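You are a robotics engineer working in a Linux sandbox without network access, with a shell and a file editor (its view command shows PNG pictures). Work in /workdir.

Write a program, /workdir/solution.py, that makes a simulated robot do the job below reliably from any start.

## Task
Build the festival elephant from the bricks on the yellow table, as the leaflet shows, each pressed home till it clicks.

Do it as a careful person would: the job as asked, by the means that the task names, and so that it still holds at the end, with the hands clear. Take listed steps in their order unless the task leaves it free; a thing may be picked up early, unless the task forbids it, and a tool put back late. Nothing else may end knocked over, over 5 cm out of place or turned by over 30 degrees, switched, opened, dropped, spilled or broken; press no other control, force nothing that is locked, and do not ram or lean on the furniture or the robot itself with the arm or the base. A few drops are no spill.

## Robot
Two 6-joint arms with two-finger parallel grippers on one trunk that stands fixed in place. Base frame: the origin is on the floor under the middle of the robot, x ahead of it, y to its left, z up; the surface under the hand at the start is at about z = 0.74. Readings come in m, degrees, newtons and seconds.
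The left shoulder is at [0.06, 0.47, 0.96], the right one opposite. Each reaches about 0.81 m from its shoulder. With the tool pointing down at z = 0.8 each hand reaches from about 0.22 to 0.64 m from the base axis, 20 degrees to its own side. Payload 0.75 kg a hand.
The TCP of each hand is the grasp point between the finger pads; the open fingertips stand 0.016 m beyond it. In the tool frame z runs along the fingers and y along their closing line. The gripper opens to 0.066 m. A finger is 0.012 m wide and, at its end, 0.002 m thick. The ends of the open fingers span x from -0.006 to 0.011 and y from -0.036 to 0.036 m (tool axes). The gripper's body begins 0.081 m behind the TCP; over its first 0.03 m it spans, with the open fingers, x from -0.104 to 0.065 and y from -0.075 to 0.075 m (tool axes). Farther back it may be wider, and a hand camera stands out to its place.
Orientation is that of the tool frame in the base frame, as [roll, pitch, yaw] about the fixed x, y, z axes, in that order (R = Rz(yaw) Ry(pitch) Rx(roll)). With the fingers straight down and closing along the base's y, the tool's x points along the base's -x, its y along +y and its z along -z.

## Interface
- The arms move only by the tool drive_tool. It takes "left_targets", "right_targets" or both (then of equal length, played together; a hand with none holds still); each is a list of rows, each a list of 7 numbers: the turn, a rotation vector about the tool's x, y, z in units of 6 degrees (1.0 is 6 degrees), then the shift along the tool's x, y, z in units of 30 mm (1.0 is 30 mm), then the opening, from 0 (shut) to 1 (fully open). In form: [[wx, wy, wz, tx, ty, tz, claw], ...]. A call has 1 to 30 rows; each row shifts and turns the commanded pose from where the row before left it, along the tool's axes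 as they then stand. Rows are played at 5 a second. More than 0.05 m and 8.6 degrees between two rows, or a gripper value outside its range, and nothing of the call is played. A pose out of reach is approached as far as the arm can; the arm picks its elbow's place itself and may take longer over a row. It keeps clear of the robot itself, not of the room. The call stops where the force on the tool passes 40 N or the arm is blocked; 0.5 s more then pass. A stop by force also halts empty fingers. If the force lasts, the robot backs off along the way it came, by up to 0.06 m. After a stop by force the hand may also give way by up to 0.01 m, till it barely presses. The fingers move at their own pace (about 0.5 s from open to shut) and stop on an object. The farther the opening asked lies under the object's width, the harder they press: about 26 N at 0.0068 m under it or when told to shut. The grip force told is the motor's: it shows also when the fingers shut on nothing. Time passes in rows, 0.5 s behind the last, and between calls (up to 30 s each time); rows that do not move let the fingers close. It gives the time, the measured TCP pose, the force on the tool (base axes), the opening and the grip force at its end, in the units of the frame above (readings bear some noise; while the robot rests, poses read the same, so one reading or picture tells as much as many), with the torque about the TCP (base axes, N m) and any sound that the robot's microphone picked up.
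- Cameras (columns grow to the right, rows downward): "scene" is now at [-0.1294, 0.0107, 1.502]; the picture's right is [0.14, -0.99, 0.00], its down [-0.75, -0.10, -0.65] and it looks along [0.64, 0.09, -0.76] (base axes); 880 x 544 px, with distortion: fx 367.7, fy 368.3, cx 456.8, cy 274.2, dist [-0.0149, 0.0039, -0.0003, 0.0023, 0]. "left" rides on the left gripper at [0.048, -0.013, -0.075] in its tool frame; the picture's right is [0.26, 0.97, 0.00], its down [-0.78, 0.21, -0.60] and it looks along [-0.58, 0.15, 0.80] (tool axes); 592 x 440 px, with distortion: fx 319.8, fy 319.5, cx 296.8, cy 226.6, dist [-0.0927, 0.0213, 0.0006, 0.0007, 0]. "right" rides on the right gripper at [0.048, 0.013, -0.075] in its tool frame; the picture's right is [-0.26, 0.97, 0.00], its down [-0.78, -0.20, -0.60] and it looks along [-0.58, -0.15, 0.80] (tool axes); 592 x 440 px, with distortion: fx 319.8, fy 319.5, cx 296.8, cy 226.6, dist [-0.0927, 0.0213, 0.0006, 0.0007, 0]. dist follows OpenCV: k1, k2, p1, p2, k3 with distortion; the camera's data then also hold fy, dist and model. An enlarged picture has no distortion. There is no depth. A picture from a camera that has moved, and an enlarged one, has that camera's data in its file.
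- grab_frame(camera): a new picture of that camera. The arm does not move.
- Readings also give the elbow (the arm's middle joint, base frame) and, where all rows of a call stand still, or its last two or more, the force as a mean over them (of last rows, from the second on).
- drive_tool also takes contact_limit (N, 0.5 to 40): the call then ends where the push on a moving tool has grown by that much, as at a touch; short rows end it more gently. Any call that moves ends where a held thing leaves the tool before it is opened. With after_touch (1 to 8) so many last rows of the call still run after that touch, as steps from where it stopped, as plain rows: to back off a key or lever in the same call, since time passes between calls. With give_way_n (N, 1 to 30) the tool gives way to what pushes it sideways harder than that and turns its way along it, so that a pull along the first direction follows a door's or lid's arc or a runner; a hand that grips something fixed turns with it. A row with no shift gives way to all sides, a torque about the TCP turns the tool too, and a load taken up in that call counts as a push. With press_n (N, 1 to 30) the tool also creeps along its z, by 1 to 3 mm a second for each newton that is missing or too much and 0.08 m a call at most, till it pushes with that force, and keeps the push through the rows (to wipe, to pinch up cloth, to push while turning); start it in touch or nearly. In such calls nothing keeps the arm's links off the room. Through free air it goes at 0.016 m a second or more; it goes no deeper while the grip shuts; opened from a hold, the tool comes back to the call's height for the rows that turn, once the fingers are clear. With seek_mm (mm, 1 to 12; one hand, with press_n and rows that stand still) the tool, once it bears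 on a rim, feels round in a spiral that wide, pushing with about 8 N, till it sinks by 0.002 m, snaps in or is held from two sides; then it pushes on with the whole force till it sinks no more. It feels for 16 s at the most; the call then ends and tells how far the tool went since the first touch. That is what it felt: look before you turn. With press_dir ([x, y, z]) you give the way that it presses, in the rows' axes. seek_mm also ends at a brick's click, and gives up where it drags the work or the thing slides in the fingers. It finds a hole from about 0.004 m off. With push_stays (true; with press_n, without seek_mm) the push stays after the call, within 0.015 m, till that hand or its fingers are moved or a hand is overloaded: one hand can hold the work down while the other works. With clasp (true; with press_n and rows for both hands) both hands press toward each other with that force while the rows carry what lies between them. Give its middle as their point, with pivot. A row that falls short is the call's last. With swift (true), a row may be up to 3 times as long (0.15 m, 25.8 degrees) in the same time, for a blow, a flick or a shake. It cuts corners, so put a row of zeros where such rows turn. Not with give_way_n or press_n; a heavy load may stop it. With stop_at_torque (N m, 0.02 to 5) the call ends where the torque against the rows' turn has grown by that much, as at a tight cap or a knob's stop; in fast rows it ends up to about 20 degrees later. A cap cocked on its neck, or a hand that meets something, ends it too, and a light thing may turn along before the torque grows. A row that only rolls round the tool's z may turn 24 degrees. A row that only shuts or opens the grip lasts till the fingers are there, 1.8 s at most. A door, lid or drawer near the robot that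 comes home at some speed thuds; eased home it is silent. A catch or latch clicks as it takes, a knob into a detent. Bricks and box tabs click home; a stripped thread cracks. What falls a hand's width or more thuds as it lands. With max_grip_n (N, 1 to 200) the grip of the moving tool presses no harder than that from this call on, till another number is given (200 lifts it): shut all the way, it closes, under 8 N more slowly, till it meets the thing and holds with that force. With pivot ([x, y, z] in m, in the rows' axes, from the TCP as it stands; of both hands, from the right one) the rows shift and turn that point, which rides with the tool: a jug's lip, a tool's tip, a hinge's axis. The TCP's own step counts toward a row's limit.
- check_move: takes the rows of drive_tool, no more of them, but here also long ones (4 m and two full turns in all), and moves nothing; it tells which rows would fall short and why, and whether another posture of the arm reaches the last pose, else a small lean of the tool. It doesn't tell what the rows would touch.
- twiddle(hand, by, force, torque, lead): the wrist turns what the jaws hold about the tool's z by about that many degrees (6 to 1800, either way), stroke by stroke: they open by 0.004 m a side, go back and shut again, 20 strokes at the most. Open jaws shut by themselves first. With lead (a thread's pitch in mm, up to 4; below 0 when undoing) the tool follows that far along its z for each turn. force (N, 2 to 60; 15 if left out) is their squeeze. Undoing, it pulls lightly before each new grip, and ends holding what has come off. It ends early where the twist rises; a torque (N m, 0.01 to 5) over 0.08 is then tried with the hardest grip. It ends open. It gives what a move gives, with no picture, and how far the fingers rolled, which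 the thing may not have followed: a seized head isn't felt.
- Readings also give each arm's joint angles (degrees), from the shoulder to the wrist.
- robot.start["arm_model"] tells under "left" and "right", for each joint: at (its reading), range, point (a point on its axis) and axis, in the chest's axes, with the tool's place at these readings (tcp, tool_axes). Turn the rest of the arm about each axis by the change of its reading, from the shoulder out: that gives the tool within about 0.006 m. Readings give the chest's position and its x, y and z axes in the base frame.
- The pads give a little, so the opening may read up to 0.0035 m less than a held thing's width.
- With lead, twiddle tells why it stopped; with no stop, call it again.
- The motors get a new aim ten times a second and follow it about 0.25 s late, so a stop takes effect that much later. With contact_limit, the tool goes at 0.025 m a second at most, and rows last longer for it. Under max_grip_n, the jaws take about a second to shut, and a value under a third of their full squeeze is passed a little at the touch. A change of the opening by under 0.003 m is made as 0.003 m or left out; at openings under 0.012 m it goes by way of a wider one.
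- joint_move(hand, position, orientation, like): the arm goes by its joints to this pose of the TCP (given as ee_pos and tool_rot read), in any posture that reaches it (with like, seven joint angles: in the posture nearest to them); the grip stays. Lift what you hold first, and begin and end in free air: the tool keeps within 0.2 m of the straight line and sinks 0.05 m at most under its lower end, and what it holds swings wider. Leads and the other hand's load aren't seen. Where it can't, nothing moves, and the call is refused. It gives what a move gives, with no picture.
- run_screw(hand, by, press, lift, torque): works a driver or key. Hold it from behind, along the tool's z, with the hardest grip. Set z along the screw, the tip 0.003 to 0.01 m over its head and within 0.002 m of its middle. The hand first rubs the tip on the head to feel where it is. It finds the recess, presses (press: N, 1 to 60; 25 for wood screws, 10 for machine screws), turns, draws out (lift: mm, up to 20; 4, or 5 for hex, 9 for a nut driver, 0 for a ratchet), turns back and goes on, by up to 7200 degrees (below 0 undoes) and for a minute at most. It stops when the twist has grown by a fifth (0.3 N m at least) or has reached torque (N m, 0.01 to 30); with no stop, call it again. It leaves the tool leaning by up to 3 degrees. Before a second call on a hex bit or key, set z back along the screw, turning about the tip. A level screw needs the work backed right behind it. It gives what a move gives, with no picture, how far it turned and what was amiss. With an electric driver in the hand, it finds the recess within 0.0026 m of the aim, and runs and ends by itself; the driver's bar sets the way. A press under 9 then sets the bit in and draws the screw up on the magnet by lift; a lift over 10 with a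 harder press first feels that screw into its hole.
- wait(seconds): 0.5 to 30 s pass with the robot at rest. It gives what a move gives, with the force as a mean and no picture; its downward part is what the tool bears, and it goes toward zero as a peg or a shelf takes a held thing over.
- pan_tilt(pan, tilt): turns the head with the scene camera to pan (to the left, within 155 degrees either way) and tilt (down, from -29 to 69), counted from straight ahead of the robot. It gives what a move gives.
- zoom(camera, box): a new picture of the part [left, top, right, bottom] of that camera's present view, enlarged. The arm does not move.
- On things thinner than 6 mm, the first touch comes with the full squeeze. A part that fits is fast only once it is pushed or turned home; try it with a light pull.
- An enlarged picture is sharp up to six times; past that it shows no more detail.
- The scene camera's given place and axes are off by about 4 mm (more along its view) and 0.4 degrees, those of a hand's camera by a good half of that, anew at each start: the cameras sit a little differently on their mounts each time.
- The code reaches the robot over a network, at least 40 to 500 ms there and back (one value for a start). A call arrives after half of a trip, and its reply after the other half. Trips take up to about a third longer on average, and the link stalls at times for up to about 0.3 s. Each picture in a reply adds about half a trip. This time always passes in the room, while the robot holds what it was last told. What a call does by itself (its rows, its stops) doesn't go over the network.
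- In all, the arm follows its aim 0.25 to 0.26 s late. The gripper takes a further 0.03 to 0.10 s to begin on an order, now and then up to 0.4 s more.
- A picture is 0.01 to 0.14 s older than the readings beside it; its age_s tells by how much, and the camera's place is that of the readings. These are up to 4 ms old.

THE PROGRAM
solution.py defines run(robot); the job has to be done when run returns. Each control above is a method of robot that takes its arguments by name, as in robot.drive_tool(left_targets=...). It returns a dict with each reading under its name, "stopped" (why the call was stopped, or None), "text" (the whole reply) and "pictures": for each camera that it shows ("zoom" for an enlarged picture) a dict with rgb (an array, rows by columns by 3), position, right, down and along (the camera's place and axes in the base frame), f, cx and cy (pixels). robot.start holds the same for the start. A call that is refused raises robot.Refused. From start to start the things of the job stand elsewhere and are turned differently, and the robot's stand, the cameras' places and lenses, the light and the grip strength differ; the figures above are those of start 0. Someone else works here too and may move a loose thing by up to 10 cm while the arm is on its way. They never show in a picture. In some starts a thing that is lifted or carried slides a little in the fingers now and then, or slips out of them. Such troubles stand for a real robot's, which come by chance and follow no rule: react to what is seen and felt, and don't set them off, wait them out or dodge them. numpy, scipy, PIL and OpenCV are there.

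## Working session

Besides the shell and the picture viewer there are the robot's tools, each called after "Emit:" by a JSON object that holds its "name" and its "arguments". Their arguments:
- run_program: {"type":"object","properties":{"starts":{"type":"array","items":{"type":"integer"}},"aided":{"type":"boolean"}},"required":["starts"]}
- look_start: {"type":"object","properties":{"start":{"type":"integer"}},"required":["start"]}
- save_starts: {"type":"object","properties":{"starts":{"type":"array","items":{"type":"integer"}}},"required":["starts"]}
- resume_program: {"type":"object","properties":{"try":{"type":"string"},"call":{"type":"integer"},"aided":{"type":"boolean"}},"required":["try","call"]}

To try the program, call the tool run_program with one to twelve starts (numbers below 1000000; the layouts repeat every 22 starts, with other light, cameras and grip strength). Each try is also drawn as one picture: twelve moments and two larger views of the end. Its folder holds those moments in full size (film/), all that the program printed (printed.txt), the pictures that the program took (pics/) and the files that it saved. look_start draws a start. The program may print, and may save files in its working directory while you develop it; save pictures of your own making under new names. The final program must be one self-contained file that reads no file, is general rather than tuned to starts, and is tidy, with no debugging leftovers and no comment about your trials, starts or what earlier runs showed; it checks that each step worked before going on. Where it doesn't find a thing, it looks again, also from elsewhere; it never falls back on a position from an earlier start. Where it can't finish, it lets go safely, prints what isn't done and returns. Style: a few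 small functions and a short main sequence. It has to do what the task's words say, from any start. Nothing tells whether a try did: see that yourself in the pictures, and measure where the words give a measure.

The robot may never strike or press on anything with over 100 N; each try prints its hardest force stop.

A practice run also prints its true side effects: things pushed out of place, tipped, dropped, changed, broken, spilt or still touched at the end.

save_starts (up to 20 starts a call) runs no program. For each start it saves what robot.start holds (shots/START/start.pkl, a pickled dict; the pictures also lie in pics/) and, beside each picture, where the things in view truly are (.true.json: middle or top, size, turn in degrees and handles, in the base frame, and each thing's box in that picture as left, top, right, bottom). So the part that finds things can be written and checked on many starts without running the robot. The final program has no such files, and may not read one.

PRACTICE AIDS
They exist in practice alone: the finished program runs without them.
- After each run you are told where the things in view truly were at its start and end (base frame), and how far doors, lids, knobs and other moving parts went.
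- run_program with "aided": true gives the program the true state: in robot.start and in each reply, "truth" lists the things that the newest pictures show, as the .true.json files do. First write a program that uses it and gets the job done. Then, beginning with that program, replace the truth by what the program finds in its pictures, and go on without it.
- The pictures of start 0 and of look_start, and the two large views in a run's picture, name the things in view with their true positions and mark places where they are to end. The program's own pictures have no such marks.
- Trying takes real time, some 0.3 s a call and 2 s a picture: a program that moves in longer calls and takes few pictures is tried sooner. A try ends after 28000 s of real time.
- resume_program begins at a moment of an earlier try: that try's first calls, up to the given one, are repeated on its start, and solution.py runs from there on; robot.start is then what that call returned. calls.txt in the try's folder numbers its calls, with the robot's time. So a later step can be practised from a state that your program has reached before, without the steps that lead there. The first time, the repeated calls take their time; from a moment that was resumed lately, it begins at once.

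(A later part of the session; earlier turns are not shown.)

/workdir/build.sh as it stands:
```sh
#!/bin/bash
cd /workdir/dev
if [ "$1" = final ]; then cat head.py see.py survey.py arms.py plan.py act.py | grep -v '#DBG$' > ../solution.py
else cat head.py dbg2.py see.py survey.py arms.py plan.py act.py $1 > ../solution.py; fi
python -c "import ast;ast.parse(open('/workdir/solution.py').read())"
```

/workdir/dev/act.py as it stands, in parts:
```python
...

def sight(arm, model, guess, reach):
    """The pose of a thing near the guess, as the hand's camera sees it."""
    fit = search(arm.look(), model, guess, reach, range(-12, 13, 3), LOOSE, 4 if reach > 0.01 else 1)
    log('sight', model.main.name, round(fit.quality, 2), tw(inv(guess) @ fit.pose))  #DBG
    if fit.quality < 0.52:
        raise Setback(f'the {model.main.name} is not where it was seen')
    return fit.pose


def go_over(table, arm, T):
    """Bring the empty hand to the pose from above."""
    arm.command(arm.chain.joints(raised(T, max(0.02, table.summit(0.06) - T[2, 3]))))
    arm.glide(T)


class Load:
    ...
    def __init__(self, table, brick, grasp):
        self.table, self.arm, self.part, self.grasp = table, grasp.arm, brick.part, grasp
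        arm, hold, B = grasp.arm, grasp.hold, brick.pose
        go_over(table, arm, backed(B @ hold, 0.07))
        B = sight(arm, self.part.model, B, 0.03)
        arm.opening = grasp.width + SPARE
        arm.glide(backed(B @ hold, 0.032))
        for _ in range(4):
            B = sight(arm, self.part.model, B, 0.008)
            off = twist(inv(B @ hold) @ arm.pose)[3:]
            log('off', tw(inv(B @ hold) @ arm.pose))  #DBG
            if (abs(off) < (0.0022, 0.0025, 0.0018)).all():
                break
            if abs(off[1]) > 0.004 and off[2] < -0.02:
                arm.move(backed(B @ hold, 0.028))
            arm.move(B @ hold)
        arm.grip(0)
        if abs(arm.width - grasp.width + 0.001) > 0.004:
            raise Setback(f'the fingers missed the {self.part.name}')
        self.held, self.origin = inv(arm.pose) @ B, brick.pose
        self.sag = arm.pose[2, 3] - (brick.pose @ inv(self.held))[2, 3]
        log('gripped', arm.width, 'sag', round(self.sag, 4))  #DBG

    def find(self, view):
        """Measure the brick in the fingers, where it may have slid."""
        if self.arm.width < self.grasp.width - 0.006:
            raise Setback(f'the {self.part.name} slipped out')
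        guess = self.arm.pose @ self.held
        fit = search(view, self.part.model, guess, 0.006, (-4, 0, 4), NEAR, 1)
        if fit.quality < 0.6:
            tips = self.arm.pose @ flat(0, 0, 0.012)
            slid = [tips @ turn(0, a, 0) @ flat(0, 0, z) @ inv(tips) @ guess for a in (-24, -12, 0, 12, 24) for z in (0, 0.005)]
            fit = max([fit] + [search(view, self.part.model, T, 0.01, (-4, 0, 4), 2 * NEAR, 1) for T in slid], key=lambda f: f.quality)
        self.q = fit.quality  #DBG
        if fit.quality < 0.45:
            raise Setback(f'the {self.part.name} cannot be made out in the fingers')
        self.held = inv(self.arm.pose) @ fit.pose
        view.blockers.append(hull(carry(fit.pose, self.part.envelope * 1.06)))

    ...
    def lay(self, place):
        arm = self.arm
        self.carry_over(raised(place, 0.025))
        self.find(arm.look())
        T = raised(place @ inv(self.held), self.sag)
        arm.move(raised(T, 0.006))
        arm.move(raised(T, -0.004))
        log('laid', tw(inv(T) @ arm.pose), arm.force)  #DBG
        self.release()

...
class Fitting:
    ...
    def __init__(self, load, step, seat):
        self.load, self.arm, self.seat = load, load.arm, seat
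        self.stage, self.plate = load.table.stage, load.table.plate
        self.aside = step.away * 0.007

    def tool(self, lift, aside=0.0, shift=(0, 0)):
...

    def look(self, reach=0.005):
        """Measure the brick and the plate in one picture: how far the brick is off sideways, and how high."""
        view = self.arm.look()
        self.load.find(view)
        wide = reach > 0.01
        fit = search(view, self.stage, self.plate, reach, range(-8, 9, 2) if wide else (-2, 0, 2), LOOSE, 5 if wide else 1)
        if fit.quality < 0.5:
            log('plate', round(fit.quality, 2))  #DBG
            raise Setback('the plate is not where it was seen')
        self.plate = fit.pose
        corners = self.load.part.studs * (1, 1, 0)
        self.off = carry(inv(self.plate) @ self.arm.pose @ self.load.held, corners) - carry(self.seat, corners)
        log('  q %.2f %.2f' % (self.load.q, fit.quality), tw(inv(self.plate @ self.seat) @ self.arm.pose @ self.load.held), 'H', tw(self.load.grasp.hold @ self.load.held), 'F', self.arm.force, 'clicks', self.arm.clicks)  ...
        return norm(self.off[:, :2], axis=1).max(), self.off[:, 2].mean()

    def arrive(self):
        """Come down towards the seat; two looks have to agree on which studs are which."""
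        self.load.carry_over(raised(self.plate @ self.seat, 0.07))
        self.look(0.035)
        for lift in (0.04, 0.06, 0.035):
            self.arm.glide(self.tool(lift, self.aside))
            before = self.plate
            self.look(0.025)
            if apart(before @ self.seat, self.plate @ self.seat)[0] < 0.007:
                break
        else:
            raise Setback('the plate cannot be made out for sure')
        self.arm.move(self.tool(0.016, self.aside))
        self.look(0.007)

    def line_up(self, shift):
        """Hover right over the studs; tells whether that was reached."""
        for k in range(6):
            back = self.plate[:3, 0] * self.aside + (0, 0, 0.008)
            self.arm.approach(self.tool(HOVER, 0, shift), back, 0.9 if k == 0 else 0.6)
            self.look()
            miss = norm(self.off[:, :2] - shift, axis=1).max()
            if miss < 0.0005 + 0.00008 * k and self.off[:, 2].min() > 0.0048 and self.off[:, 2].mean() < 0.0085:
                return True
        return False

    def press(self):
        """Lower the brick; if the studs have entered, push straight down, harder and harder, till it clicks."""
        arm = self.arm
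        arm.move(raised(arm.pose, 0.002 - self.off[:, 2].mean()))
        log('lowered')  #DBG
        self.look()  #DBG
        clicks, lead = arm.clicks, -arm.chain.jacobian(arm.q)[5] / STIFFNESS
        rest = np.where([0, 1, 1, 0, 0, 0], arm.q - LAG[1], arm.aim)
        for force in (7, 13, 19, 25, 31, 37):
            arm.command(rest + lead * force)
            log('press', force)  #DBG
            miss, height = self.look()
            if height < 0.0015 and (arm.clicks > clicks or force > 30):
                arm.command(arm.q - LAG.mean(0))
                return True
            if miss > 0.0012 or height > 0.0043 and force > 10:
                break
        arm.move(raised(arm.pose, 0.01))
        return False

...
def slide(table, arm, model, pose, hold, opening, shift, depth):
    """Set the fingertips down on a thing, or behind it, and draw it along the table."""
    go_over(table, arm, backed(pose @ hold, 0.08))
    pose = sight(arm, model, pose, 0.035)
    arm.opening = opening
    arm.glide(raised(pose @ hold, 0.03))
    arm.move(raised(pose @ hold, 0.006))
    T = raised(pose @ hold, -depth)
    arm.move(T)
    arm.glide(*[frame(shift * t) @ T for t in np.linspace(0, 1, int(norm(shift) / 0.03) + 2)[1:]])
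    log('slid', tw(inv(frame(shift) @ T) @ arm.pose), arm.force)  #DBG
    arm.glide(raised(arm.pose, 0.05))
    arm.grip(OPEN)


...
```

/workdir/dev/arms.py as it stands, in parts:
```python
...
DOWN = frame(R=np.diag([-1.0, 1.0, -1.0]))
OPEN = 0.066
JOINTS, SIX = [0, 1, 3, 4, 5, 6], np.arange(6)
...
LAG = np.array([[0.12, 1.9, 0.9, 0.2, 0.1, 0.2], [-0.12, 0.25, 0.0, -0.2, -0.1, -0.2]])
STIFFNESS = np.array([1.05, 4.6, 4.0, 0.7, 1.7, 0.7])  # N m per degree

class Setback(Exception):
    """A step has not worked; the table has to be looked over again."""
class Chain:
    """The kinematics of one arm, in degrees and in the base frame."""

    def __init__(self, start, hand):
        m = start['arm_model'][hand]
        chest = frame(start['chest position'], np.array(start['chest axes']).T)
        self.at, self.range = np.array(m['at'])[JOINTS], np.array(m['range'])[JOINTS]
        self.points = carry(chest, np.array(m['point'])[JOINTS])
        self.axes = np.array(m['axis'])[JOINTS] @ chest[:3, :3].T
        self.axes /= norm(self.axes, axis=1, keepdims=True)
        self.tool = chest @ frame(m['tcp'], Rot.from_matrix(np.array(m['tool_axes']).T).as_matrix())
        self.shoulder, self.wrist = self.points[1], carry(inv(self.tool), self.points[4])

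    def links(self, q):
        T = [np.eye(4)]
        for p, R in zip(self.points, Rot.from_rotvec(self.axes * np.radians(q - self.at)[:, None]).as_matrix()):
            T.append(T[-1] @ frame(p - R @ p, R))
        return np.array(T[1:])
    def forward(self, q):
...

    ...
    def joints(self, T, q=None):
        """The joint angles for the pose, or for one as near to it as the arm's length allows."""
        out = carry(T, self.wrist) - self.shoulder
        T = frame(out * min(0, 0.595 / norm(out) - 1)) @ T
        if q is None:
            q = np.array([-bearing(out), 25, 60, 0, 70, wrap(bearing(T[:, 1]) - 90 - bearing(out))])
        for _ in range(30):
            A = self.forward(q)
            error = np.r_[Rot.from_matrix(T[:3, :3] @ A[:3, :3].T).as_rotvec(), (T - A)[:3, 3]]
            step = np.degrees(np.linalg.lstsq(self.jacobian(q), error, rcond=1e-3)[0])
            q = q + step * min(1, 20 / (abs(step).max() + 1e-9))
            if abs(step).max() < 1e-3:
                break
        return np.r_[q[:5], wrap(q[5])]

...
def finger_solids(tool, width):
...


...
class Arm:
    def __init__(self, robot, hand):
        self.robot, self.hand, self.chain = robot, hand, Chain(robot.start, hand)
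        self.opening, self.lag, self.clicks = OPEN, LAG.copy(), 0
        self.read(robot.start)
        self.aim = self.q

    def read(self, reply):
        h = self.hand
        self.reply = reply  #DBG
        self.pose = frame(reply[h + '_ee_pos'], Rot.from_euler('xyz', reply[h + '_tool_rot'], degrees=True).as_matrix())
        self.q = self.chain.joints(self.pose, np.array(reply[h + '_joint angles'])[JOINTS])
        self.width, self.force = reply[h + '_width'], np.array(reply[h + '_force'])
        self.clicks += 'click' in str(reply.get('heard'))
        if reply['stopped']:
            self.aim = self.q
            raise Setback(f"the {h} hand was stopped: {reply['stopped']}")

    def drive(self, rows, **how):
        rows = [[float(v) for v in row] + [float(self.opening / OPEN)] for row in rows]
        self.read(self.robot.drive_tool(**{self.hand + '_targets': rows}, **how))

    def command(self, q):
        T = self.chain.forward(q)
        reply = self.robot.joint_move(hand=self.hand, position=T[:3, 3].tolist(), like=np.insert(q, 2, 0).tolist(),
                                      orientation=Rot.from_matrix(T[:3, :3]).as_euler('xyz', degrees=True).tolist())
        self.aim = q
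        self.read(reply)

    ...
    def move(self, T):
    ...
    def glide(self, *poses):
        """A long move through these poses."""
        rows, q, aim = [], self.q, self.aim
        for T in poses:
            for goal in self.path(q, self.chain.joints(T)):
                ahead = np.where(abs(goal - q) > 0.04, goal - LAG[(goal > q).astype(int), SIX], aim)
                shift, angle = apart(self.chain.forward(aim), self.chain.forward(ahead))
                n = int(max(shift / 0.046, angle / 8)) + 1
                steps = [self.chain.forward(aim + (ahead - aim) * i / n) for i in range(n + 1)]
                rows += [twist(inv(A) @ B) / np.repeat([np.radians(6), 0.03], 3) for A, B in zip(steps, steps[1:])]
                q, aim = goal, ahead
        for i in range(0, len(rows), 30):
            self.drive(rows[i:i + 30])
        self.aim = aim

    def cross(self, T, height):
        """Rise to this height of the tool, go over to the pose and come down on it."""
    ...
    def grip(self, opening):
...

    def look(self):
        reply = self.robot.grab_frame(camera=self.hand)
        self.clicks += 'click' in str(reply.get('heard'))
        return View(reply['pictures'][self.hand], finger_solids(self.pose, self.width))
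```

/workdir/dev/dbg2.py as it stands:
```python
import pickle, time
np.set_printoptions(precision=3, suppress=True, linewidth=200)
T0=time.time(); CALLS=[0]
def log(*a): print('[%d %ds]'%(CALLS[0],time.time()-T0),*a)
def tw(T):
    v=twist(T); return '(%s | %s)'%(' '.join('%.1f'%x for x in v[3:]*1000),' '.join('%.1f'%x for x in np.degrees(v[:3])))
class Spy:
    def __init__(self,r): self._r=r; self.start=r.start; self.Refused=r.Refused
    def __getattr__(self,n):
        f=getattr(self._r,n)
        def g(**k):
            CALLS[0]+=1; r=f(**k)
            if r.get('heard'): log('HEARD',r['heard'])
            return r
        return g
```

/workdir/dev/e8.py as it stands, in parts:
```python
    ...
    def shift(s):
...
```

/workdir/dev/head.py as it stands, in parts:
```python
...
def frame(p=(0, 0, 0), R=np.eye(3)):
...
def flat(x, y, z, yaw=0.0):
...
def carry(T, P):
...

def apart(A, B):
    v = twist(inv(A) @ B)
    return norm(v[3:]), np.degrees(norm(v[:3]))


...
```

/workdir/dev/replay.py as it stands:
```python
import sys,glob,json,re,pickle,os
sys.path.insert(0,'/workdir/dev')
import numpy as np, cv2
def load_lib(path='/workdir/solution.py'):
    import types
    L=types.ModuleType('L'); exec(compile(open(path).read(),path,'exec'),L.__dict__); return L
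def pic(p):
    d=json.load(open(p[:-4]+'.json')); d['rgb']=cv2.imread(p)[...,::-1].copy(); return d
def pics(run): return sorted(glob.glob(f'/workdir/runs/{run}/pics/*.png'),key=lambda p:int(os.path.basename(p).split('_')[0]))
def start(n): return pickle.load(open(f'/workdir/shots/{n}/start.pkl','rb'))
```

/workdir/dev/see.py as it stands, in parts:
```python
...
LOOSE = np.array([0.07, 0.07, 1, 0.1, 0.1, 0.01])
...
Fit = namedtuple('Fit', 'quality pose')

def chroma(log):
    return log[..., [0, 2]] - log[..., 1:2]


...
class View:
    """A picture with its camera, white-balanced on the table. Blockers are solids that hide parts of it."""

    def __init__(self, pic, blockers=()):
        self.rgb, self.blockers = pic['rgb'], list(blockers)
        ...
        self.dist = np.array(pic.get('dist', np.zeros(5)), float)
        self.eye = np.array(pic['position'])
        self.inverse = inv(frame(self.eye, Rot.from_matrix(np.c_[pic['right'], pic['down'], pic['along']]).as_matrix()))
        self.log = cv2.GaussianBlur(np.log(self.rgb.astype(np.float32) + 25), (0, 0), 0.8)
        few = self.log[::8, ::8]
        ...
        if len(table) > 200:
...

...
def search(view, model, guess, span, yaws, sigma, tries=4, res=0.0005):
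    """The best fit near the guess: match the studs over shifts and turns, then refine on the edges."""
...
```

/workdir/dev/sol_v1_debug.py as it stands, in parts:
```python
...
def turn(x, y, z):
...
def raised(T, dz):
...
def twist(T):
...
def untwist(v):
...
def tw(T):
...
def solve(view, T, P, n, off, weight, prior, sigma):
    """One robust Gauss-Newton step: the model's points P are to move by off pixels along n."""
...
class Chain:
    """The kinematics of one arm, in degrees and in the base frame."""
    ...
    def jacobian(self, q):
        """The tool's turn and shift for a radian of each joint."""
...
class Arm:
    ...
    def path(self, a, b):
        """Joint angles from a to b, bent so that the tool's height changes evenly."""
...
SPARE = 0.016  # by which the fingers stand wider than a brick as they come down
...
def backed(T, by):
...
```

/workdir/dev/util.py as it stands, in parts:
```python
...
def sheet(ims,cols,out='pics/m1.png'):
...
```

```bash
cd /workdir/dev; cat > t22.py <<'EOF'
from replay import *
L=load_lib(); np.set_printoptions(precision=2,suppress=True,linewidth=200)
out=[o for o in pickle.load(open('err17.pkl','rb')) if o[0]=='right']; ch=L.Chain(start(1),'right')
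A=[];b=[];B=[];c=[]
for kind,q,T,true,op,qual,name in out:
    J=ch.jacobian(q)
    A.append(J[:3]); b.append(L.Rot.from_matrix(true[:3,:3]@T[:3,:3].T).as_rotvec(degrees=True))
    B.append(np.c_[J[3:]*1000*np.pi/180,np.eye(3),T[:3,:3]]); c.append((true-T)[:3,3]*1000)
def fit(A,b,s):
    A=np.vstack(A);b=np.concatenate(b); x=np.linalg.solve(A.T@A+np.diag(1/np.array(s)**2),A.T@b); r=(b-A@x).reshape(-1,3); print(x,'rms',r.std(0),'max',abs(r).max(0))
fit(A,b,[5]*6); fit([np.eye(3)]*len(b),b,[10]*3)
fit(B,c,[1]*6+[5]*3+[3]*3); fit([np.eye(3)]*len(c),c,[10]*3);fit([x[:,:9] for x in B],c,[1]*6+[5]*3)
EOF
python t22.py
```

```text
[ 2.04  0.33  0.33 -7.73  1.78  0.52] rms [0.24 0.28 0.19] max [1.5  1.54 0.8 ]
[-6.52 -0.66  5.83] rms [0.42 1.75 0.94] max [1.96 4.3  2.83]
[ 2.36  0.09  0.26 -6.75  1.15 -0.   12.2   4.24  2.79  0.4   0.83  2.36] rms [0.71 1.78 1.22] max [ 2.43 15.61  4.86]
[ 5.    2.01 -2.82] rms [2.34 3.02 2.4 ] max [ 8.17 16.   12.63]
[ 2.44 -0.05  0.42 -6.87  1.12 -0.17 12.29  4.34 -0.06] rms [0.99 1.82 1.22] max [ 3.83 15.74  4.68]
```

```bash
cd /workdir; grep -E -A3 "RELAY (red|pink)" runs/017_start1/printed.txt | cut -c1-120; python - <<'EOF'
import sys; sys.path.insert(0,'dev')
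from replay import *
from util import sheet
P=[p for p in pics('017_start1')[3:] if 'zoom' not in p and 'scene' not in p]
sel=[]
for p in P:
    d=json.load(open(p[:-4]+'.json')); x,y,z=d['position']
    if x>0.55 and (abs(y+0.21)<0.08 or y<-0.48): sel.append(p)
print([os.path.basename(p) for p in sel])
sheet([pic(p)['rgb'] for p in [sel[0],sel[1],sel[-1]]+[q for q in sel if json.load(open(q[:-4]+'.json'))['position'][1]<-0.48][:1]],2)
EOF
```

```text
[789 783s] RELAY red 2x4 [ 0.644 -0.214] right (-6.0 0.0 23.9 | 0.0 -30.0 0.0) [ 0.458 -0.14 ]
[792 786s] sight red 2x4 0.84 (14.1 7.6 -11.2 | -5.4 -4.6 -3.2)
[794 787s] sight red 2x4 0.6 (11.6 2.2 5.4 | -1.0 0.3 -0.5)
[794 787s] off (-7.1 1.2 -19.7 | 1.3 0.5 -0.5)
--
[810 802s] RELAY red 2x4 [ 0.644 -0.214] right (6.0 0.0 23.9 | 0.0 30.0 0.0) [ 0.458 -0.14 ]
[813 805s] sight red 2x4 0.9 (15.1 6.1 -12.8 | -4.9 -3.5 -3.1)
[815 806s] sight red 2x4 0.86 (-4.4 4.0 4.0 | -1.2 -1.0 -1.1)
[815 806s] off (-9.0 -2.2 -29.6 | -1.0 0.8 -1.2)
--
[1084 1061s] RELAY pink 2x4 [ 0.635 -0.543] right (-2.1 0.0 24.0 | 0.0 -10.0 0.0) [ 0.602 -0.524]
[1087 1065s] sight pink 2x4 0.85 (8.0 2.4 -5.7 | -6.2 -3.8 -3.5)
[1089 1066s] sight pink 2x4 0.55 (10.4 3.4 5.5 | -0.4 0.2 -1.1)
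[1089 1066s] off (-9.4 2.7 -25.6 | 0.6 0.4 -1.0)
--
[1107 1080s] RELAY pink 2x4 [ 0.635 -0.543] right (-2.1 0.0 24.0 | 0.0 -10.0 0.0) [ 0.602 -0.524]
[1110 1083s] sight pink 2x4 0.85 (7.8 2.6 -5.5 | -6.2 -3.7 -3.5)
[1112 1084s] sight pink 2x4 0.54 (11.1 3.4 6.0 | -0.6 0.2 -1.2)
[1112 1084s] off (-9.6 2.4 -22.9 | 0.6 0.4 -1.2)
--
[1130 1098s] RELAY pink 2x4 [ 0.635 -0.543] right (-2.1 0.0 24.0 | 0.0 -10.0 0.0) [ 0.602 -0.524]
[1133 1102s] sight pink 2x4 0.84 (8.6 3.1 -6.1 | -6.1 -3.8 -3.6)
[1135 1103s] sight pink 2x4 0.52 (10.6 3.5 6.4 | -0.5 0.2 -1.1)
[1135 1103s] off (-8.3 1.6 -22.8 | 0.4 0.4 -0.9)
--
[1155 1118s] RELAY pink 2x4 [ 0.635 -0.543] right (-16.0 -0.0 23.5 | 0.0 0.0 0.0) [ 0.602 -0.524]
[1158 1121s] sight pink 2x4 0.85 (6.3 -0.1 -4.4 | -6.5 -3.2 -3.0)
[1160 1123s] sight pink 2x4 0.84 (-5.2 4.7 6.3 | -0.7 0.2 -1.5)
[1160 1123s] off (4.3 1.7 -21.1 | 1.5 0.6 -1.5)
['857_right.png', '859_right.png', '861_right.png', '863_right.png', '1133_right.png', '1135_right.png', '1137_right.png', '1156_right.png', '1158_right.png', '1160_right.png', '1179_right.png', '1181_right.png', '1183_right.png', '1185_right.png', '1202_right.png', '1204_right.png', '1206_right.png', '1208_right.png', '1210_right.png', '1232_right.png', '1234_right.png', '1237_right.png', '1239_right.png', '1241_right.png']
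```

View /workdir/pics/m1.png

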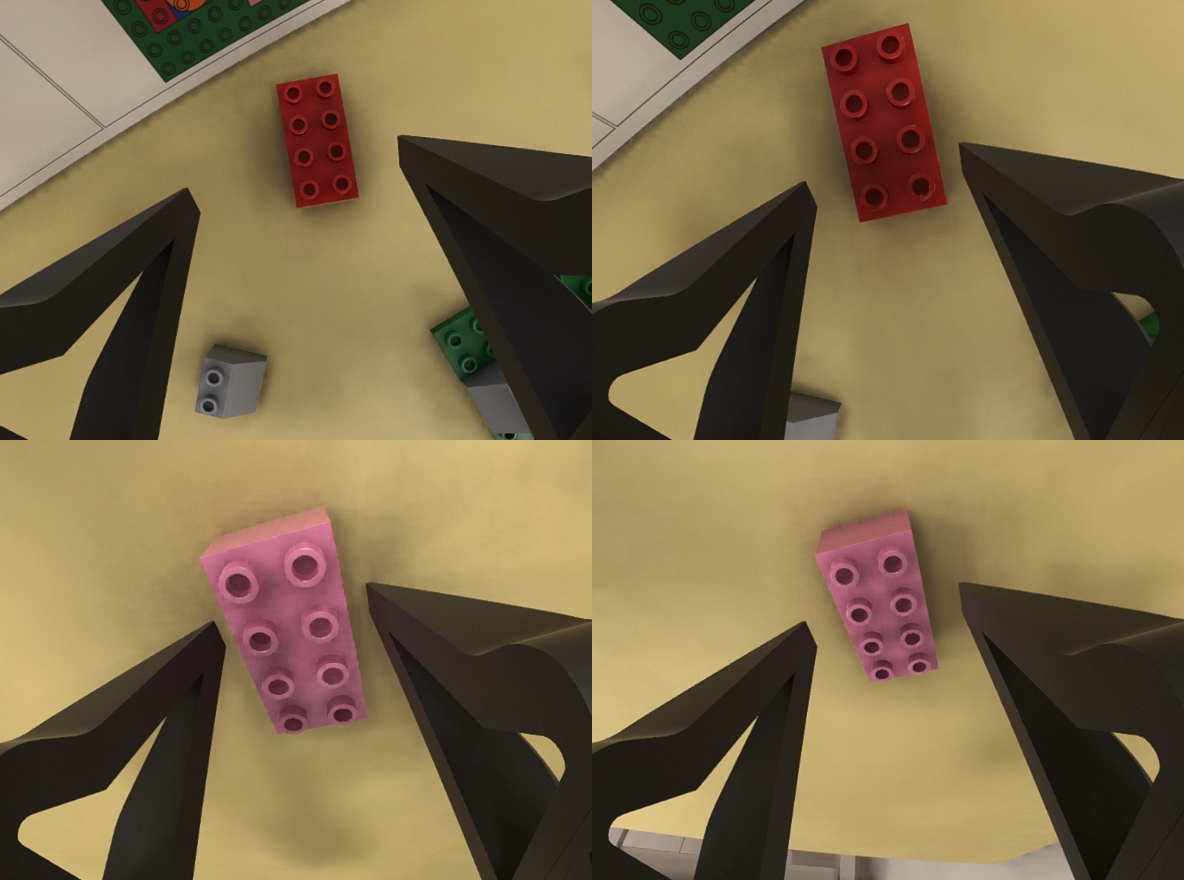

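```bash
cd /workdir/dev
python - <<'EOF'
import re
def sub(f,a,b):
    s=open(f).read(); assert s.count(a)==1,(f,a,s.count(a)); open(f,'w').write(s.replace(a,b))
# chain with bias
sub('arms.py','''    """The kinematics of one arm, in degrees and in the base frame."""
''','''    """The kinematics of one arm, in degrees and in the base frame. Its bias: six joint offsets (radians) and a shift."""
''')
sub('arms.py','''        self.shoulder, self.wrist = self.points[1], carry(inv(self.tool), self.points[4])

    def links(self, q):
        T = [np.eye(4)]
        for p, R in zip(self.points, Rot.from_rotvec(self.axes * np.radians(q - self.at)[:, None]).as_matrix()):
''','''        self.wrist, self.bias = carry(inv(self.tool), self.points[4]), np.zeros(9)

    @property
    def shoulder(self):
        return self.points[1] + self.bias[6:]

    def links(self, q):
        T, angles = [frame(self.bias[6:])], np.radians(q - self.at) + self.bias[:6]
        for p, R in zip(self.points, Rot.from_rotvec(self.axes * angles[:, None]).as_matrix()):
''')
sub('arms.py','''    def __init__(self, robot, hand):
        self.robot, self.hand, self.chain = robot, hand, Chain(robot.start, hand)
        self.opening, self.lag, self.clicks = OPEN, LAG.copy(), 0
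''','''    """One arm. The robot reads and is commanded by the chain of its motors; the true chain is learned from pictures."""

    def __init__(self, robot, hand):
        self.robot, self.hand, self.motors, self.chain = robot, hand, Chain(robot.start, hand), Chain(robot.start, hand)
        self.opening, self.lag, self.clicks = OPEN, LAG.copy(), 0
        usual = self.motors.joints(flat(0.42, self.motors.shoulder[1] / 2, 0.8) @ DOWN)
        self.equations = [np.c_[np.diag(1 / np.radians([3, 2, 2, 6, 3, 3])), np.zeros((6, 4))],
                          np.c_[self.motors.jacobian(usual)[3:], np.eye(3), np.zeros(3)] / 0.008]
''')
sub('arms.py','''        self.pose = frame(reply[h + '_ee_pos'], Rot.from_euler('xyz', reply[h + '_tool_rot'], degrees=True).as_matrix())
        self.q = self.chain.joints(self.pose, np.array(reply[h + '_joint angles'])[JOINTS])
''','''        self.told = frame(reply[h + '_ee_pos'], Rot.from_euler('xyz', reply[h + '_tool_rot'], degrees=True).as_matrix())
        self.q = self.motors.joints(self.told, np.array(reply[h + '_joint angles'])[JOINTS])
        self.pose = self.chain.forward(self.q)
''')
sub('arms.py','''    def drive(self, rows, **how):''','''    def calibrate(self, seen, known):
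        """Learn from where a thing is seen and where it is known to be; returns the seen pose, corrected."""
        J, relative = self.chain.jacobian(self.q), inv(self.pose) @ seen
        A = np.c_[np.r_[J[:3], J[3:] + np.cross(J[:3].T, (seen - self.pose)[:3, 3]).T], np.eye(6)[:, 3:]]
        self.equations.append(np.c_[A, gap(seen, known) + A @ self.chain.bias] / NOISE[:, None])
        E = np.vstack(self.equations)
        weight = np.ones(len(E))
        for _ in range(6):
            self.chain.bias = np.linalg.solve(E[:, :9].T * weight @ E[:, :9], E[:, :9].T * weight @ E[:, 9])
            weight[9:] = 1 / (1 + (E[9:, :9] @ self.chain.bias - E[9:, 9]) ** 2 / 4)
        self.pose = self.chain.forward(self.q)
        return self.pose @ relative

    def drive(self, rows, **how):''')
sub('arms.py','''        T = self.chain.forward(q)
        reply = self.robot.joint_move''','''        T = self.motors.forward(q)
        reply = self.robot.joint_move''')
sub('arms.py','''                shift, angle = apart(self.chain.forward(aim), self.chain.forward(ahead))
                n = int(max(shift / 0.046, angle / 8)) + 1
                steps = [self.chain.forward(''','''                shift, angle = apart(self.motors.forward(aim), self.motors.forward(ahead))
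                n = int(max(shift / 0.046, angle / 8)) + 1
                steps = [self.motors.forward(''')
sub('arms.py','''            A = self.forward(q)
            error = np.r_[Rot.from_matrix(T[:3, :3] @ A[:3, :3].T).as_rotvec(), (T - A)[:3, 3]]
            step = np.degrees(np.linalg.lstsq(self.jacobian(q), error, rcond=1e-3)[0])''','''            step = np.degrees(np.linalg.lstsq(self.jacobian(q), gap(self.forward(q), T), rcond=1e-3)[0])''')
sub('head.py','''def apart(A, B):''','''def gap(A, B):
    """The turn and the shift from A to B, along the base's axes."""
    return np.r_[Rot.from_matrix(B[:3, :3] @ A[:3, :3].T).as_rotvec(), (B - A)[:3, 3]]


def apart(A, B):''')
sub('arms.py','''STIFFNESS = np''','''NOISE = np.array([0.012, 0.012, 0.015, 0.003, 0.003, 0.002])  # of a sighting against the survey
STIFFNESS = np''')
sub('arms.py','''        self.clicks += 'click' in str(reply.get('heard'))
        return View(reply['pictures'][self.hand], finger_solids(self.pose, self.width))''','''        before = self.told  #DBG
        self.read(reply)
        self.creep = tw(inv(before) @ self.told)  #DBG
        return View(reply['pictures'][self.hand], finger_solids(self.pose, self.width), self.pose @ inv(self.told))''')
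sub('see.py','''    def __init__(self, pic, blockers=()):''','''    def __init__(self, pic, blockers=(), correction=np.eye(4)):''')
sub('see.py','''        self.eye = np.array(pic['position'])
        self.inverse = inv(frame(self.eye, Rot.from_matrix(np.c_[pic['right'], pic['down'], pic['along']]).as_matrix()))
''','''        camera = correction @ frame(pic['position'], Rot.from_matrix(np.c_[pic['right'], pic['down'], pic['along']]).as_matrix())
        self.eye, self.inverse = camera[:3, 3], inv(camera)
''')
EOF
cat > /workdir/solution.py <<'EOF'
def run(robot):
    r=robot.grab_frame(camera='right'); print(list(r.keys())); print(r['text'][:900])
EOF
```

```text
(no output)
```

Emit:
{"name": "run_program", "arguments": {"starts": [1]}}

```text
start 1: the program ran to its end; ended at 0 s after 1 calls; force stops 0; side effects: none; picture: runs/018_start1/film.png
truly, at the start (base frame, m): green base plate middle [0.501, -0.263, 0.745], turned -92.0 degrees; grey two-by-two brick middle [0.385, -0.093, 0.752], turned -126.0 degrees; grey two-by-two brick middle [0.394, -0.174, 0.752], turned -75.0 degrees; grey two-by-six brick middle [0.405, 0.195, 0.752], turned -104.0 degrees; grey two-by-two sloped brick middle [0.553, -0.109, 0.752], turned -134.0 degrees; grey one-by-two brick middle [0.475, -0.098, 0.752], turned -79.0 degrees; red two-by-four brick middle [0.638, -0.217, 0.752], turned -23.0 degrees; grey two-by-four brick middle [0.329, -0.171, 0.752], turned 98.0 degrees; pink two-by-four brick middle [0.627, -0.545, 0.752], turned -51.0 degrees; grey two-by-two sloped brick middle [0.419, 0.009, 0.752], turned -98.0 degrees; blue two-by-two brick middle [0.476, 0.056, 0.752], turned 91.0 degrees; orange round brick middle [0.563, -0.408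, 0.752], turned 70.0 degrees
truly, at the end (base frame, m): green base plate middle [0.501, -0.263, 0.745], turned -92.0 degrees; grey two-by-two brick middle [0.385, -0.093, 0.752], turned -126.0 degrees; grey two-by-two brick middle [0.394, -0.174, 0.752], turned -75.0 degrees; grey two-by-six brick middle [0.405, 0.195, 0.752], turned -104.0 degrees; grey two-by-two sloped brick middle [0.553, -0.109, 0.752], turned -134.0 degrees; grey one-by-two brick middle [0.475, -0.098, 0.752], turned -79.0 degrees; red two-by-four brick middle [0.638, -0.217, 0.752], turned -23.0 degrees; grey two-by-four brick middle [0.329, -0.171, 0.752], turned 98.0 degrees; pink two-by-four brick middle [0.627, -0.545, 0.752], turned -51.0 degrees; grey two-by-two sloped brick middle [0.419, 0.009, 0.752], turned -98.0 degrees; blue two-by-two brick middle [0.476, 0.056, 0.752], turned 91.0 degrees; orange round brick middle [0.563, -0.408, 0.752], turned 70.0 degrees
['stopped', 'text', 'taken', 'pictures']
taken
```

```bash
cd /workdir/dev; cat > ed.py <<'EOF'
def sub(f,a,b):
    s=open(f).read(); assert s.count(a)==1,(f,a,s.count(a)); open(f,'w').write(s.replace(a,b))
def between(f,a,b,new):
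    s=open(f).read(); assert s.count(a)==1,(f,a,s.count(a)); i=s.index(a); j=s.index(b,i+1) if b else len(s); open(f,'w').write(s[:i]+new+s[j:])
EOF
python - <<'EOF'
from ed import *
sub('see.py','''        camera = correction @ frame(pic['position'], Rot.from_matrix(np.c_[pic['right'], pic['down'], pic['along']]).as_matrix())
        self.eye, self.inverse = camera[:3, 3], inv(camera)
''','''        self.eye, self.inverse = (correction @ camera(pic))[:3, 3], inv(correction @ camera(pic))
''')
sub('see.py','''def chroma(log):''','''def camera(pic):
    return frame(pic['position'], Rot.from_matrix(np.c_[pic['right'], pic['down'], pic['along']]).as_matrix())


def chroma(log):''')
open('see.py','a').write('''

def locate(view, model, guess, reach):
    """The best fit within reach of the guess. While it is poor, the guess is slanted in other ways."""
    best = Fit(0.0, guess)
    for slant in ((0, 0), (6, 0), (-6, 0), (0, 6), (0, -6)):
        if best.quality < 0.72:
            fit = search(view, model, guess @ turn(*slant, 0), reach, range(-12, 13, 2), LOOSE, 4)
            best = fit if fit.quality > best.quality else best
    return best
''')
between('arms.py','        self.read(robot.start)','    def calibrate','''        self.read(robot.start)
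        self.aim, self.mount = self.q, inv(self.pose) @ camera(robot.start['pictures'][hand])

    def read(self, reply):
        h = self.hand
        told = frame(reply[h + '_ee_pos'], Rot.from_euler('xyz', reply[h + '_tool_rot'], degrees=True).as_matrix())
        self.q = self.motors.joints(told, np.array(reply[h + '_joint angles'])[JOINTS])
        self.width, self.force = reply[h + '_width'], np.array(reply[h + '_force'])
        self.clicks += 'click' in str(reply.get('heard'))
        if reply['stopped']:
            self.aim = self.q
            raise Setback(f"the {h} hand was stopped: {reply['stopped']}")

    @property
    def pose(self):
        return self.chain.forward(self.q)

''')
sub('arms.py','''        self.pose = self.chain.forward(self.q)
        return self.pose @ relative''','''        log('  bias', np.degrees(self.chain.bias[:6]).round(1), (self.chain.bias[6:] * 1000).round(1)) if len(self.equations) % 6 == 3 else 0  #DBG
        return self.pose @ relative''')
between('arms.py','    def look(self):',None,'''    def look(self):
        pic = self.robot.grab_frame(camera=self.hand)['pictures'][self.hand]
        told = camera(pic) @ inv(self.mount)
        self.creep = tw(gapT(self.motors.forward(self.q), told))  #DBG
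        self.q = self.motors.joints(told, self.q)
        return View(pic, finger_solids(self.pose, self.width), self.pose @ inv(told))
''')
open('dbg2.py','a').write('''def gapT(A,B): return untwist(gap(A,B))
''')
between('act.py','def sight(','def go_over','''def sight(arm, model, guess, reach=0.03):
    """The pose of a thing near the guess, as the hand's camera sees it."""
    fit = locate(arm.look(), model, guess, reach)
    log('sight', model.main.name, round(fit.quality, 2), tw(gapT(guess, fit.pose)))  #DBG
    if fit.quality < 0.55:
        raise Setback(f'the {model.main.name} is not where it was seen')
    return fit.pose


''')
between('act.py','        arm, hold, B = grasp.arm','    def find(self','''        arm, hold, model = grasp.arm, grasp.hold, brick.part.model
        go_over(table, arm, backed(brick.pose @ hold, 0.07))
        B = arm.calibrate(sight(arm, model, brick.pose), brick.pose)
        arm.opening = grasp.width + SPARE
        arm.glide(backed(B @ hold, 0.032))
        B = arm.calibrate(sight(arm, model, B, 0.02), brick.pose)
        for _ in range(4):
            off = twist(inv(B @ hold) @ arm.pose)[3:]
            log('off', tw(inv(B @ hold) @ arm.pose))  #DBG
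            if (abs(off) < (0.0025, 0.0025, 0.002)).all():
                break
            if abs(off[1]) > 0.004 and off[2] < -0.02:
                arm.move(backed(B @ hold, 0.028))
            arm.move(B @ hold)
            B = sight(arm, model, B, 0.02)
        arm.grip(0)
        if abs(arm.width - grasp.width + 0.001) > 0.004:
            raise Setback(f'the fingers missed the {self.part.name}')
        self.held, self.origin = inv(arm.pose) @ B, brick.pose
        log('gripped', arm.width, tw(gapT(brick.pose, B)))  #DBG

''')
sub('act.py','''        T = raised(place @ inv(self.held), self.sag)
        arm.move(raised(T, 0.006))
        arm.move(raised(T, -0.004))''','''        T = place @ inv(self.held)
        arm.move(raised(T, 0.006))
        arm.move(raised(T, -0.003))''')
between('act.py','    def look(self, reach=0.005):','        corners = self.load','''    def look(self, reach=None):
        """Measure the brick and the plate in one picture: how far the brick is off sideways, and how high."""
        view = self.arm.look()
        self.load.find(view)
        fit = search(view, self.stage, self.plate, 0.005, (-2, 0, 2), LOOSE, 1)
        if reach or fit.quality < self.quality - 0.1:
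            fit = max(fit, locate(view, self.stage, self.plate, reach or 0.025), key=lambda f: f.quality)
        if fit.quality < 0.55:
            log('plate', round(fit.quality, 2))  #DBG
            raise Setback('the plate is not where it was seen')
        self.quality, self.plate = fit
''')
sub('act.py',"'F', self.arm.force, 'clicks', self.arm.clicks)  #DBG","'F', self.arm.force, 'creep', self.arm.creep)  #DBG")
between('act.py','        self.look(0.035)','    def line_up','''        self.look(0.035)
        self.plate = self.arm.calibrate(self.plate, self.load.table.plate)
        for lift in (0.04, 0.06, 0.035):
            self.arm.glide(self.tool(lift, self.aside))
            before = self.plate
            self.look(0.025)
            if apart(before @ self.seat, self.plate @ self.seat)[0] < 0.007:
                break
        else:
            raise Setback('the plate cannot be made out for sure')
        self.plate = self.arm.calibrate(self.plate, self.load.table.plate)
        self.arm.move(self.tool(0.016, self.aside))
        self.look()

''')
sub('act.py','''        self.stage, self.plate = load.table.stage, load.table.plate
''','''        self.stage, self.plate, self.quality = load.table.stage, load.table.plate, 0.0
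''')
sub('act.py','''            if miss > 0.0012 or height > 0.0043 and force > 10:''','''            if miss > 0.0015 or height > 0.0037 and (force > 10 or miss > 0.0008):''')
sub('act.py','''    pose = sight(arm, model, pose, 0.035)
''','''    pose = arm.calibrate(sight(arm, model, pose, 0.035), pose)
''')
EOF
cd ..; ./build.sh; cat > summ.py <<'EOF'
import sys,re,glob
for r in sys.argv[1:]:
    f=glob.glob(f'/workdir/runs/{int(r):03d}_*/printed.txt')[0]; print('==',f.split('/')[3]); out=[]
    for l in open(f):
        l=l.rstrip()
        m=re.match(r'\[(\d+) (\d+)s\] (.*)',l)
        if not m: out.append('\n   !! '+l); continue
        t=m.group(3)
        if t.startswith(('PUT','RELAY','PLATE','RAKE','TIP','FALLEN','NUDGE')): out.append('\n'+m.group(1)+' '+re.sub(r'\s+',' ',re.sub(r'\(.*\|.*?(\S+) \S+\)',r't\1',t))[:70]+' :')
        elif t.startswith('SURVEY') and 'array' in t: out.append(' <unk '+t.split('unknown')[1].replace('array','')+'>')
        elif t.startswith('sight'): out.append(' s'+t.split('(')[0].split()[-1][2:])
        elif t.startswith('  q '): out.append('.')
        elif t.startswith('lowered'): out.append('L')
        elif t.startswith('press'): out.append(t.split()[1])
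        elif t.startswith('HEARD'): out.append('*' if 'click' in t else '<'+t+'>')
        elif t.startswith('gripped'): out.append(' G')
    print(''.join(out))
EOF
```

```text
(no output)
```

Emit:
{"name": "run_program", "arguments": {"starts": [1,2]}}

```text
start 1: the program ran to its end; ended at 571 s after 575 calls; force stops 0; side effects: none; picture: runs/019_start1/film.png
truly, at the start (base frame, m): green base plate middle [0.501, -0.263, 0.745], turned -92.0 degrees; grey two-by-two brick middle [0.385, -0.093, 0.752], turned -126.0 degrees; grey two-by-two brick middle [0.394, -0.174, 0.752], turned -75.0 degrees; grey two-by-six brick middle [0.405, 0.195, 0.752], turned -104.0 degrees; grey two-by-two sloped brick middle [0.553, -0.109, 0.752], turned -134.0 degrees; grey one-by-two brick middle [0.475, -0.098, 0.752], turned -79.0 degrees; red two-by-four brick middle [0.638, -0.217, 0.752], turned -23.0 degrees; grey two-by-four brick middle [0.329, -0.171, 0.752], turned 98.0 degrees; pink two-by-four brick middle [0.627, -0.545, 0.752], turned -51.0 degrees; grey two-by-two sloped brick middle [0.419, 0.009, 0.752], turned -98.0 degrees; blue two-by-two brick middle [0.476, 0.056, 0.752], turned 91.0 degrees; orange round brick middle [0.563, -0.408, 0.752], turned 70.0 degrees
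truly, at the end (base frame, m): green base plate middle [0.471, -0.299, 0.745], turned -94.0 degrees; grey two-by-two brick middle [0.467, -0.347, 0.758], turned -94.0 degrees; grey two-by-two brick middle [0.472, -0.283, 0.758], turned -4.0 degrees; grey two-by-six brick middle [0.47, -0.315, 0.777], turned -94.0 degrees; grey two-by-two sloped brick middle [0.553, -0.109, 0.752], turned -134.0 degrees; grey one-by-two brick middle [0.475, -0.098, 0.752], turned -79.0 degrees; red two-by-four brick middle [0.638, -0.217, 0.752], turned -23.0 degrees; grey two-by-four brick middle [0.329, -0.171, 0.752], turned 98.0 degrees; pink two-by-four brick middle [0.627, -0.545, 0.752], turned -51.0 degrees; grey two-by-two sloped brick middle [0.407, -0.021, 0.752], turned -123.0 degrees; blue two-by-two brick middle [0.476, 0.056, 0.752], turned 91.0 degrees; orange round brick middle [0.563, -0.408, 0.752], turned 70.0 degrees
0.2  0.8] creep (-0.2 0.1 -0.0 | -0.0 0.0 -0.0)
[476 522s]   q 0.82 0.82 (0.2 -0.0 6.7 | -0.0 -0.3 -0.2) H (1.9 0.2 -0.6 | -0.8 -1.0 0.2) F [0.6 0.3 0.2] creep (-0.4 0.2 -0.3 | -0.0 0.0 0.0)
[477 523s] lowered
[478 525s] plate 0.0
[482 534s] laid (-1.6 0.4 -0.3 | -0.1 -0.3 -0.2) [-3.1 -4.1  5.7]
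the plate is not where it was seen
[499 549s] SURVEY 3 plate q 0.83 [ 0.474 -0.296] 8 unknown []
[499 549s] PUT 3 grey slope right [ 0.407 -0.019] cost 0.05
[502 553s] sight grey slope 0.84 (0.8 0.8 -0.5 | 0.1 -0.1 0.0)
[504 555s] sight grey slope 0.84 (-1.0 -0.2 0.9 | 0.4 0.3 0.0)
[504 555s] off (0.5 1.7 -29.4 | 0.4 0.7 -0.2)
[506 556s] sight grey slope 0.84 (-0.7 -0.0 0.1 | -0.5 -0.6 -0.3)
[506 556s] off (0.5 -0.8 1.4 | -0.7 0.2 -0.7)
[507 557s] gripped 0.0304 (-0.9 0.5 0.5 | -0.1 -0.3 -0.3)
[509 565s]   q 0.70 0.83 (3.1 3.3 69.0 | -0.6 -1.0 -0.2) H (-0.1 0.3 1.8 | -0.5 -0.4 -0.2) F [ 4.1  1.4 -1.2] creep (-0.2 -0.0 -0.2 | -0.1 -0.0 -0.0)
[511 567s]   q 0.71 0.83 (1.1 -0.5 40.4 | -0.0 0.2 0.1) H (0.0 0.3 2.2 | -0.2 -0.1 -0.2) F [-2.7 -1.1  0.8] creep (-0.3 0.2 -0.2 | -0.0 -0.0 0.0)
[513 570s] plate 0.0
[517 578s] laid (-1.4 0.5 -0.1 | 0.1 -0.3 -0.0) [-0.2  0.1 13.3]
the plate is not where it was seen
[534 592s] SURVEY 3 plate q 0.83 [ 0.474 -0.296] 8 unknown []
[534 593s] PUT 3 grey slope right [ 0.408 -0.019] cost 2.78
[537 596s] sight grey slope 0.85 (0.6 1.0 -0.1 | 0.3 0.3 0.2)
[539 597s] sight grey slope 0.84 (-0.6 -0.4 -0.0 | 0.2 -0.2 -0.0)
[539 597s]   bias [ 3.1  0.7  0.3 -7.6  1.4  1.4] [14.   4.   4.2]
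[539 597s] off (1.0 1.7 -30.0 | -0.3 0.6 -0.1)
[541 598s] sight grey slope 0.84 (-0.4 -0.5 0.1 | -0.5 -0.5 -0.4)
[541 598s] off (0.8 0.3 2.6 | -0.9 0.2 -0.6)
[543 599s] sight grey slope 0.81 (-0.5 0.3 0.9 | 0.1 0.0 0.1)
[543 599s] off (1.5 -0.2 4.1 | 0.1 0.4 0.0)
[545 601s] sight grey slope 0.82 (0.0 0.0 -0.1 | -0.0 0.2 0.1)
[545 601s] off (2.4 0.2 4.4 | 0.2 0.5 -0.1)
[547 602s] sight grey slope 0.84 (0.2 0.0 0.3 | 0.1 -0.2 -0.2)
[548 603s] gripped 0.0304 (-0.7 0.4 1.1 | 0.1 -0.4 -0.2)
[550 609s]   q 0.72 0.84 (-1.5 0.3 70.4 | -0.8 0.0 0.7) H (1.0 0.2 1.2 | -0.9 -0.2 0.0) F [ 3.4  1.8 -0.4] creep (-0.5 -0.4 0.4 | -0.0 0.0 -0.1)
[552 612s]   q 0.72 0.82 (-1.1 2.8 40.6 | 0.4 0.4 0.1) H (1.0 0.2 1.3 | -0.9 -0.2 0.1) F [-0.1 -0.6  0.6] creep (0.1 0.1 -0.1 | 0.0 -0.0 -0.0)
[554 614s] plate 0.0
[558 622s] laid (-1.5 0.6 -0.1 | 0.1 -0.3 -0.3) [ 0.5  1.7 12.5]
the plate is not where it was seen
[575 637s] SURVEY 3 plate q 0.83 [ 0.474 -0.296] 8 unknown []
built 3

start 2: the program ran to its end; ended at 807 s after 799 calls; force stops 1, the hardest at 73 N; side effects: none; picture: runs/019_start2/film.png
truly, at the start (base frame, m): green base plate middle [0.439, -0.247, 0.745], turned -105.0 degrees; grey two-by-two brick middle [0.599, 0.141, 0.752], turned 63.0 degrees; grey two-by-two brick middle [0.577, -0.164, 0.752], turned -54.0 degrees; grey two-by-six brick middle [0.474, 0.311, 0.752], turned 111.0 degrees; grey two-by-two sloped brick middle [0.569, 0.246, 0.752], turned -70.0 degrees; grey one-by-two brick middle [0.359, 0.421, 0.752], turned -140.0 degrees; red two-by-four brick middle [0.497, -0.056, 0.752], turned -106.0 degrees; grey two-by-four brick middle [0.474, 0.073, 0.752], turned -173.0 degrees; pink two-by-four brick middle [0.347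, 0.184, 0.752], turned -22.0 degrees; grey two-by-two sloped brick middle [0.389, 0.022, 0.752], turned -11.0 degrees; blue two-by-two brick middle [0.624, 0.255, 0.752], turned 79.0 degrees; orange round brick middle [0.548, 0.055, 0.752], turned -28.0 degrees
truly, at the end (base frame, m): green base plate middle [0.398, -0.052, 0.745], turned -56.0 degrees; grey two-by-two brick middle [0.389, -0.039, 0.758], turned 124.0 degrees; grey two-by-two brick middle [0.424, -0.092, 0.758], turned 34.0 degrees; grey two-by-six brick middle [0.406, -0.066, 0.777], turned 124.0 degrees; grey two-by-two sloped brick middle [0.569, 0.246, 0.752], turned -70.0 degrees; grey one-by-two brick middle [0.366, -0.006, 0.777], turned -146.0 degrees; red two-by-four brick middle [0.415, -0.079, 0.797], turned -56.0 degrees; grey two-by-four brick middle [0.38, -0.026, 0.797], turned 124.0 degrees; pink two-by-four brick middle [0.347, 0.184, 0.752], turned -22.0 degrees; grey two-by-two sloped brick middle [0.362, 0.001, 0.758], turned 124.0 degrees; blue two-by-two brick middle [0.624, 0.255, 0.752], turned 79.0 degrees; orange round brick middle [0.548, 0.055, 0.752], turned -28.0 degrees
9 0.7 1.7 | -0.1 0.4 0.0)
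[473 467s] gripped 0.0308 (1.7 1.2 0.8 | 0.2 0.1 0.1)
[475 472s]   q 0.84 0.81 (0.6 0.7 69.5 | 0.9 0.2 -0.1) H (1.0 -1.3 2.7 | 0.4 -0.3 -0.0) F [ 3.   1.8 -0.7] creep (0.2 0.2 0.4 | 0.1 -0.1 -0.1)
[475 472s]   bias [-1.6 -1.   2.   4.6  0.5 -3.1] [16.7  1.1  3.4]
[477 474s]   q 0.83 0.82 (7.5 -0.5 40.6 | 0.2 0.4 -0.2) H (1.0 -1.2 2.8 | 0.6 -0.2 -0.1) F [0.1 0.2 1. ] creep (0.1 0.2 -0.1 | -0.0 0.0 0.0)
[479 476s]   q 0.84 0.79 (7.0 -0.0 15.5 | 0.1 0.1 0.2) H (1.0 -1.2 2.8 | 0.6 -0.2 -0.1) F [-0.8  0.5  0.5] creep (0.0 0.1 0.1 | -0.0 -0.0 0.1)
[482 478s]   q 0.78 0.80 (0.2 0.6 6.0 | -0.6 -0.0 0.1) H (0.9 -1.3 2.8 | 0.3 -0.2 -0.0) F [0.1 0.3 1.2] creep (-0.3 -0.2 0.1 | -0.1 0.0 -0.0)
[485 481s]   q 0.79 0.80 (-0.6 0.1 7.3 | 0.6 0.3 -0.2) H (0.7 -1.2 3.0 | 0.6 0.1 -0.1) F [0.4 0.8 0.6] creep (-0.0 -0.1 0.4 | -0.0 0.0 0.1)
[488 484s]   q 0.78 0.80 (0.2 0.1 7.2 | -0.0 0.1 -0.1) H (0.8 -1.2 2.9 | 0.6 0.0 -0.1) F [0.  0.1 0.2] creep (0.1 -0.3 -0.2 | -0.0 0.1 0.0)
[489 485s] lowered
[490 486s]   q 0.77 0.79 (-0.0 0.5 3.7 | 0.1 -0.1 0.0) H (0.8 -1.2 2.9 | 0.5 -0.0 -0.1) F [-1.5 -0.1  4.7] creep (0.1 0.0 -0.3 | -0.0 0.1 0.0)
[491 488s] press 7
[492 489s] plate 0.48
[493 499s] HEARD click
[496 503s] laid (-7.4 -10.9 -28.8 | 2.6 -1.1 -0.2) [-6.9 -6.4 37.5]
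the right hand was stopped: stopped in row 1 (right hand): the force on the tool passed its limit at 73 N (the readings are from after the stop); the commanded pose is now the measured one
[511 517s] SURVEY 6 plate q 0.63 [ 0.403 -0.052] 4 unknown [array([ 0.443, -0.016])]
the grey 2x4 is not to be seen
[544 559s] SURVEY 6 plate q 0.62 [ 0.403 -0.052] 4 unknown [array([ 0.443, -0.016])]
the grey 2x4 is not to be seen
[577 600s] SURVEY 6 plate q 0.63 [ 0.403 -0.052] 4 unknown [array([ 0.443, -0.016])]
the grey 2x4 is not to be seen
[610 638s] SURVEY 6 plate q 0.63 [ 0.403 -0.052] 4 unknown [array([ 0.443, -0.016])]
the grey 2x4 is not to be seen
[643 676s] SURVEY 6 plate q 0.63 [ 0.403 -0.052] 4 unknown [array([ 0.443, -0.016])]
the grey 2x4 is not to be seen
[676 716s] SURVEY 6 plate q 0.62 [ 0.403 -0.052] 4 unknown [array([ 0.443, -0.016])]
the grey 2x4 is not to be seen
[709 755s] SURVEY 6 plate q 0.63 [ 0.403 -0.052] 4 unknown [array([ 0.443, -0.016])]
the grey 2x4 is not to be seen
[742 795s] SURVEY 6 plate q 0.63 [ 0.403 -0.052] 4 unknown [array([ 0.443, -0.016])]
the grey 2x4 is not to be seen
[775 836s] SURVEY 6 plate q 0.62 [ 0.403 -0.052] 4 unknown [array([ 0.443, -0.016])]
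built 6
```

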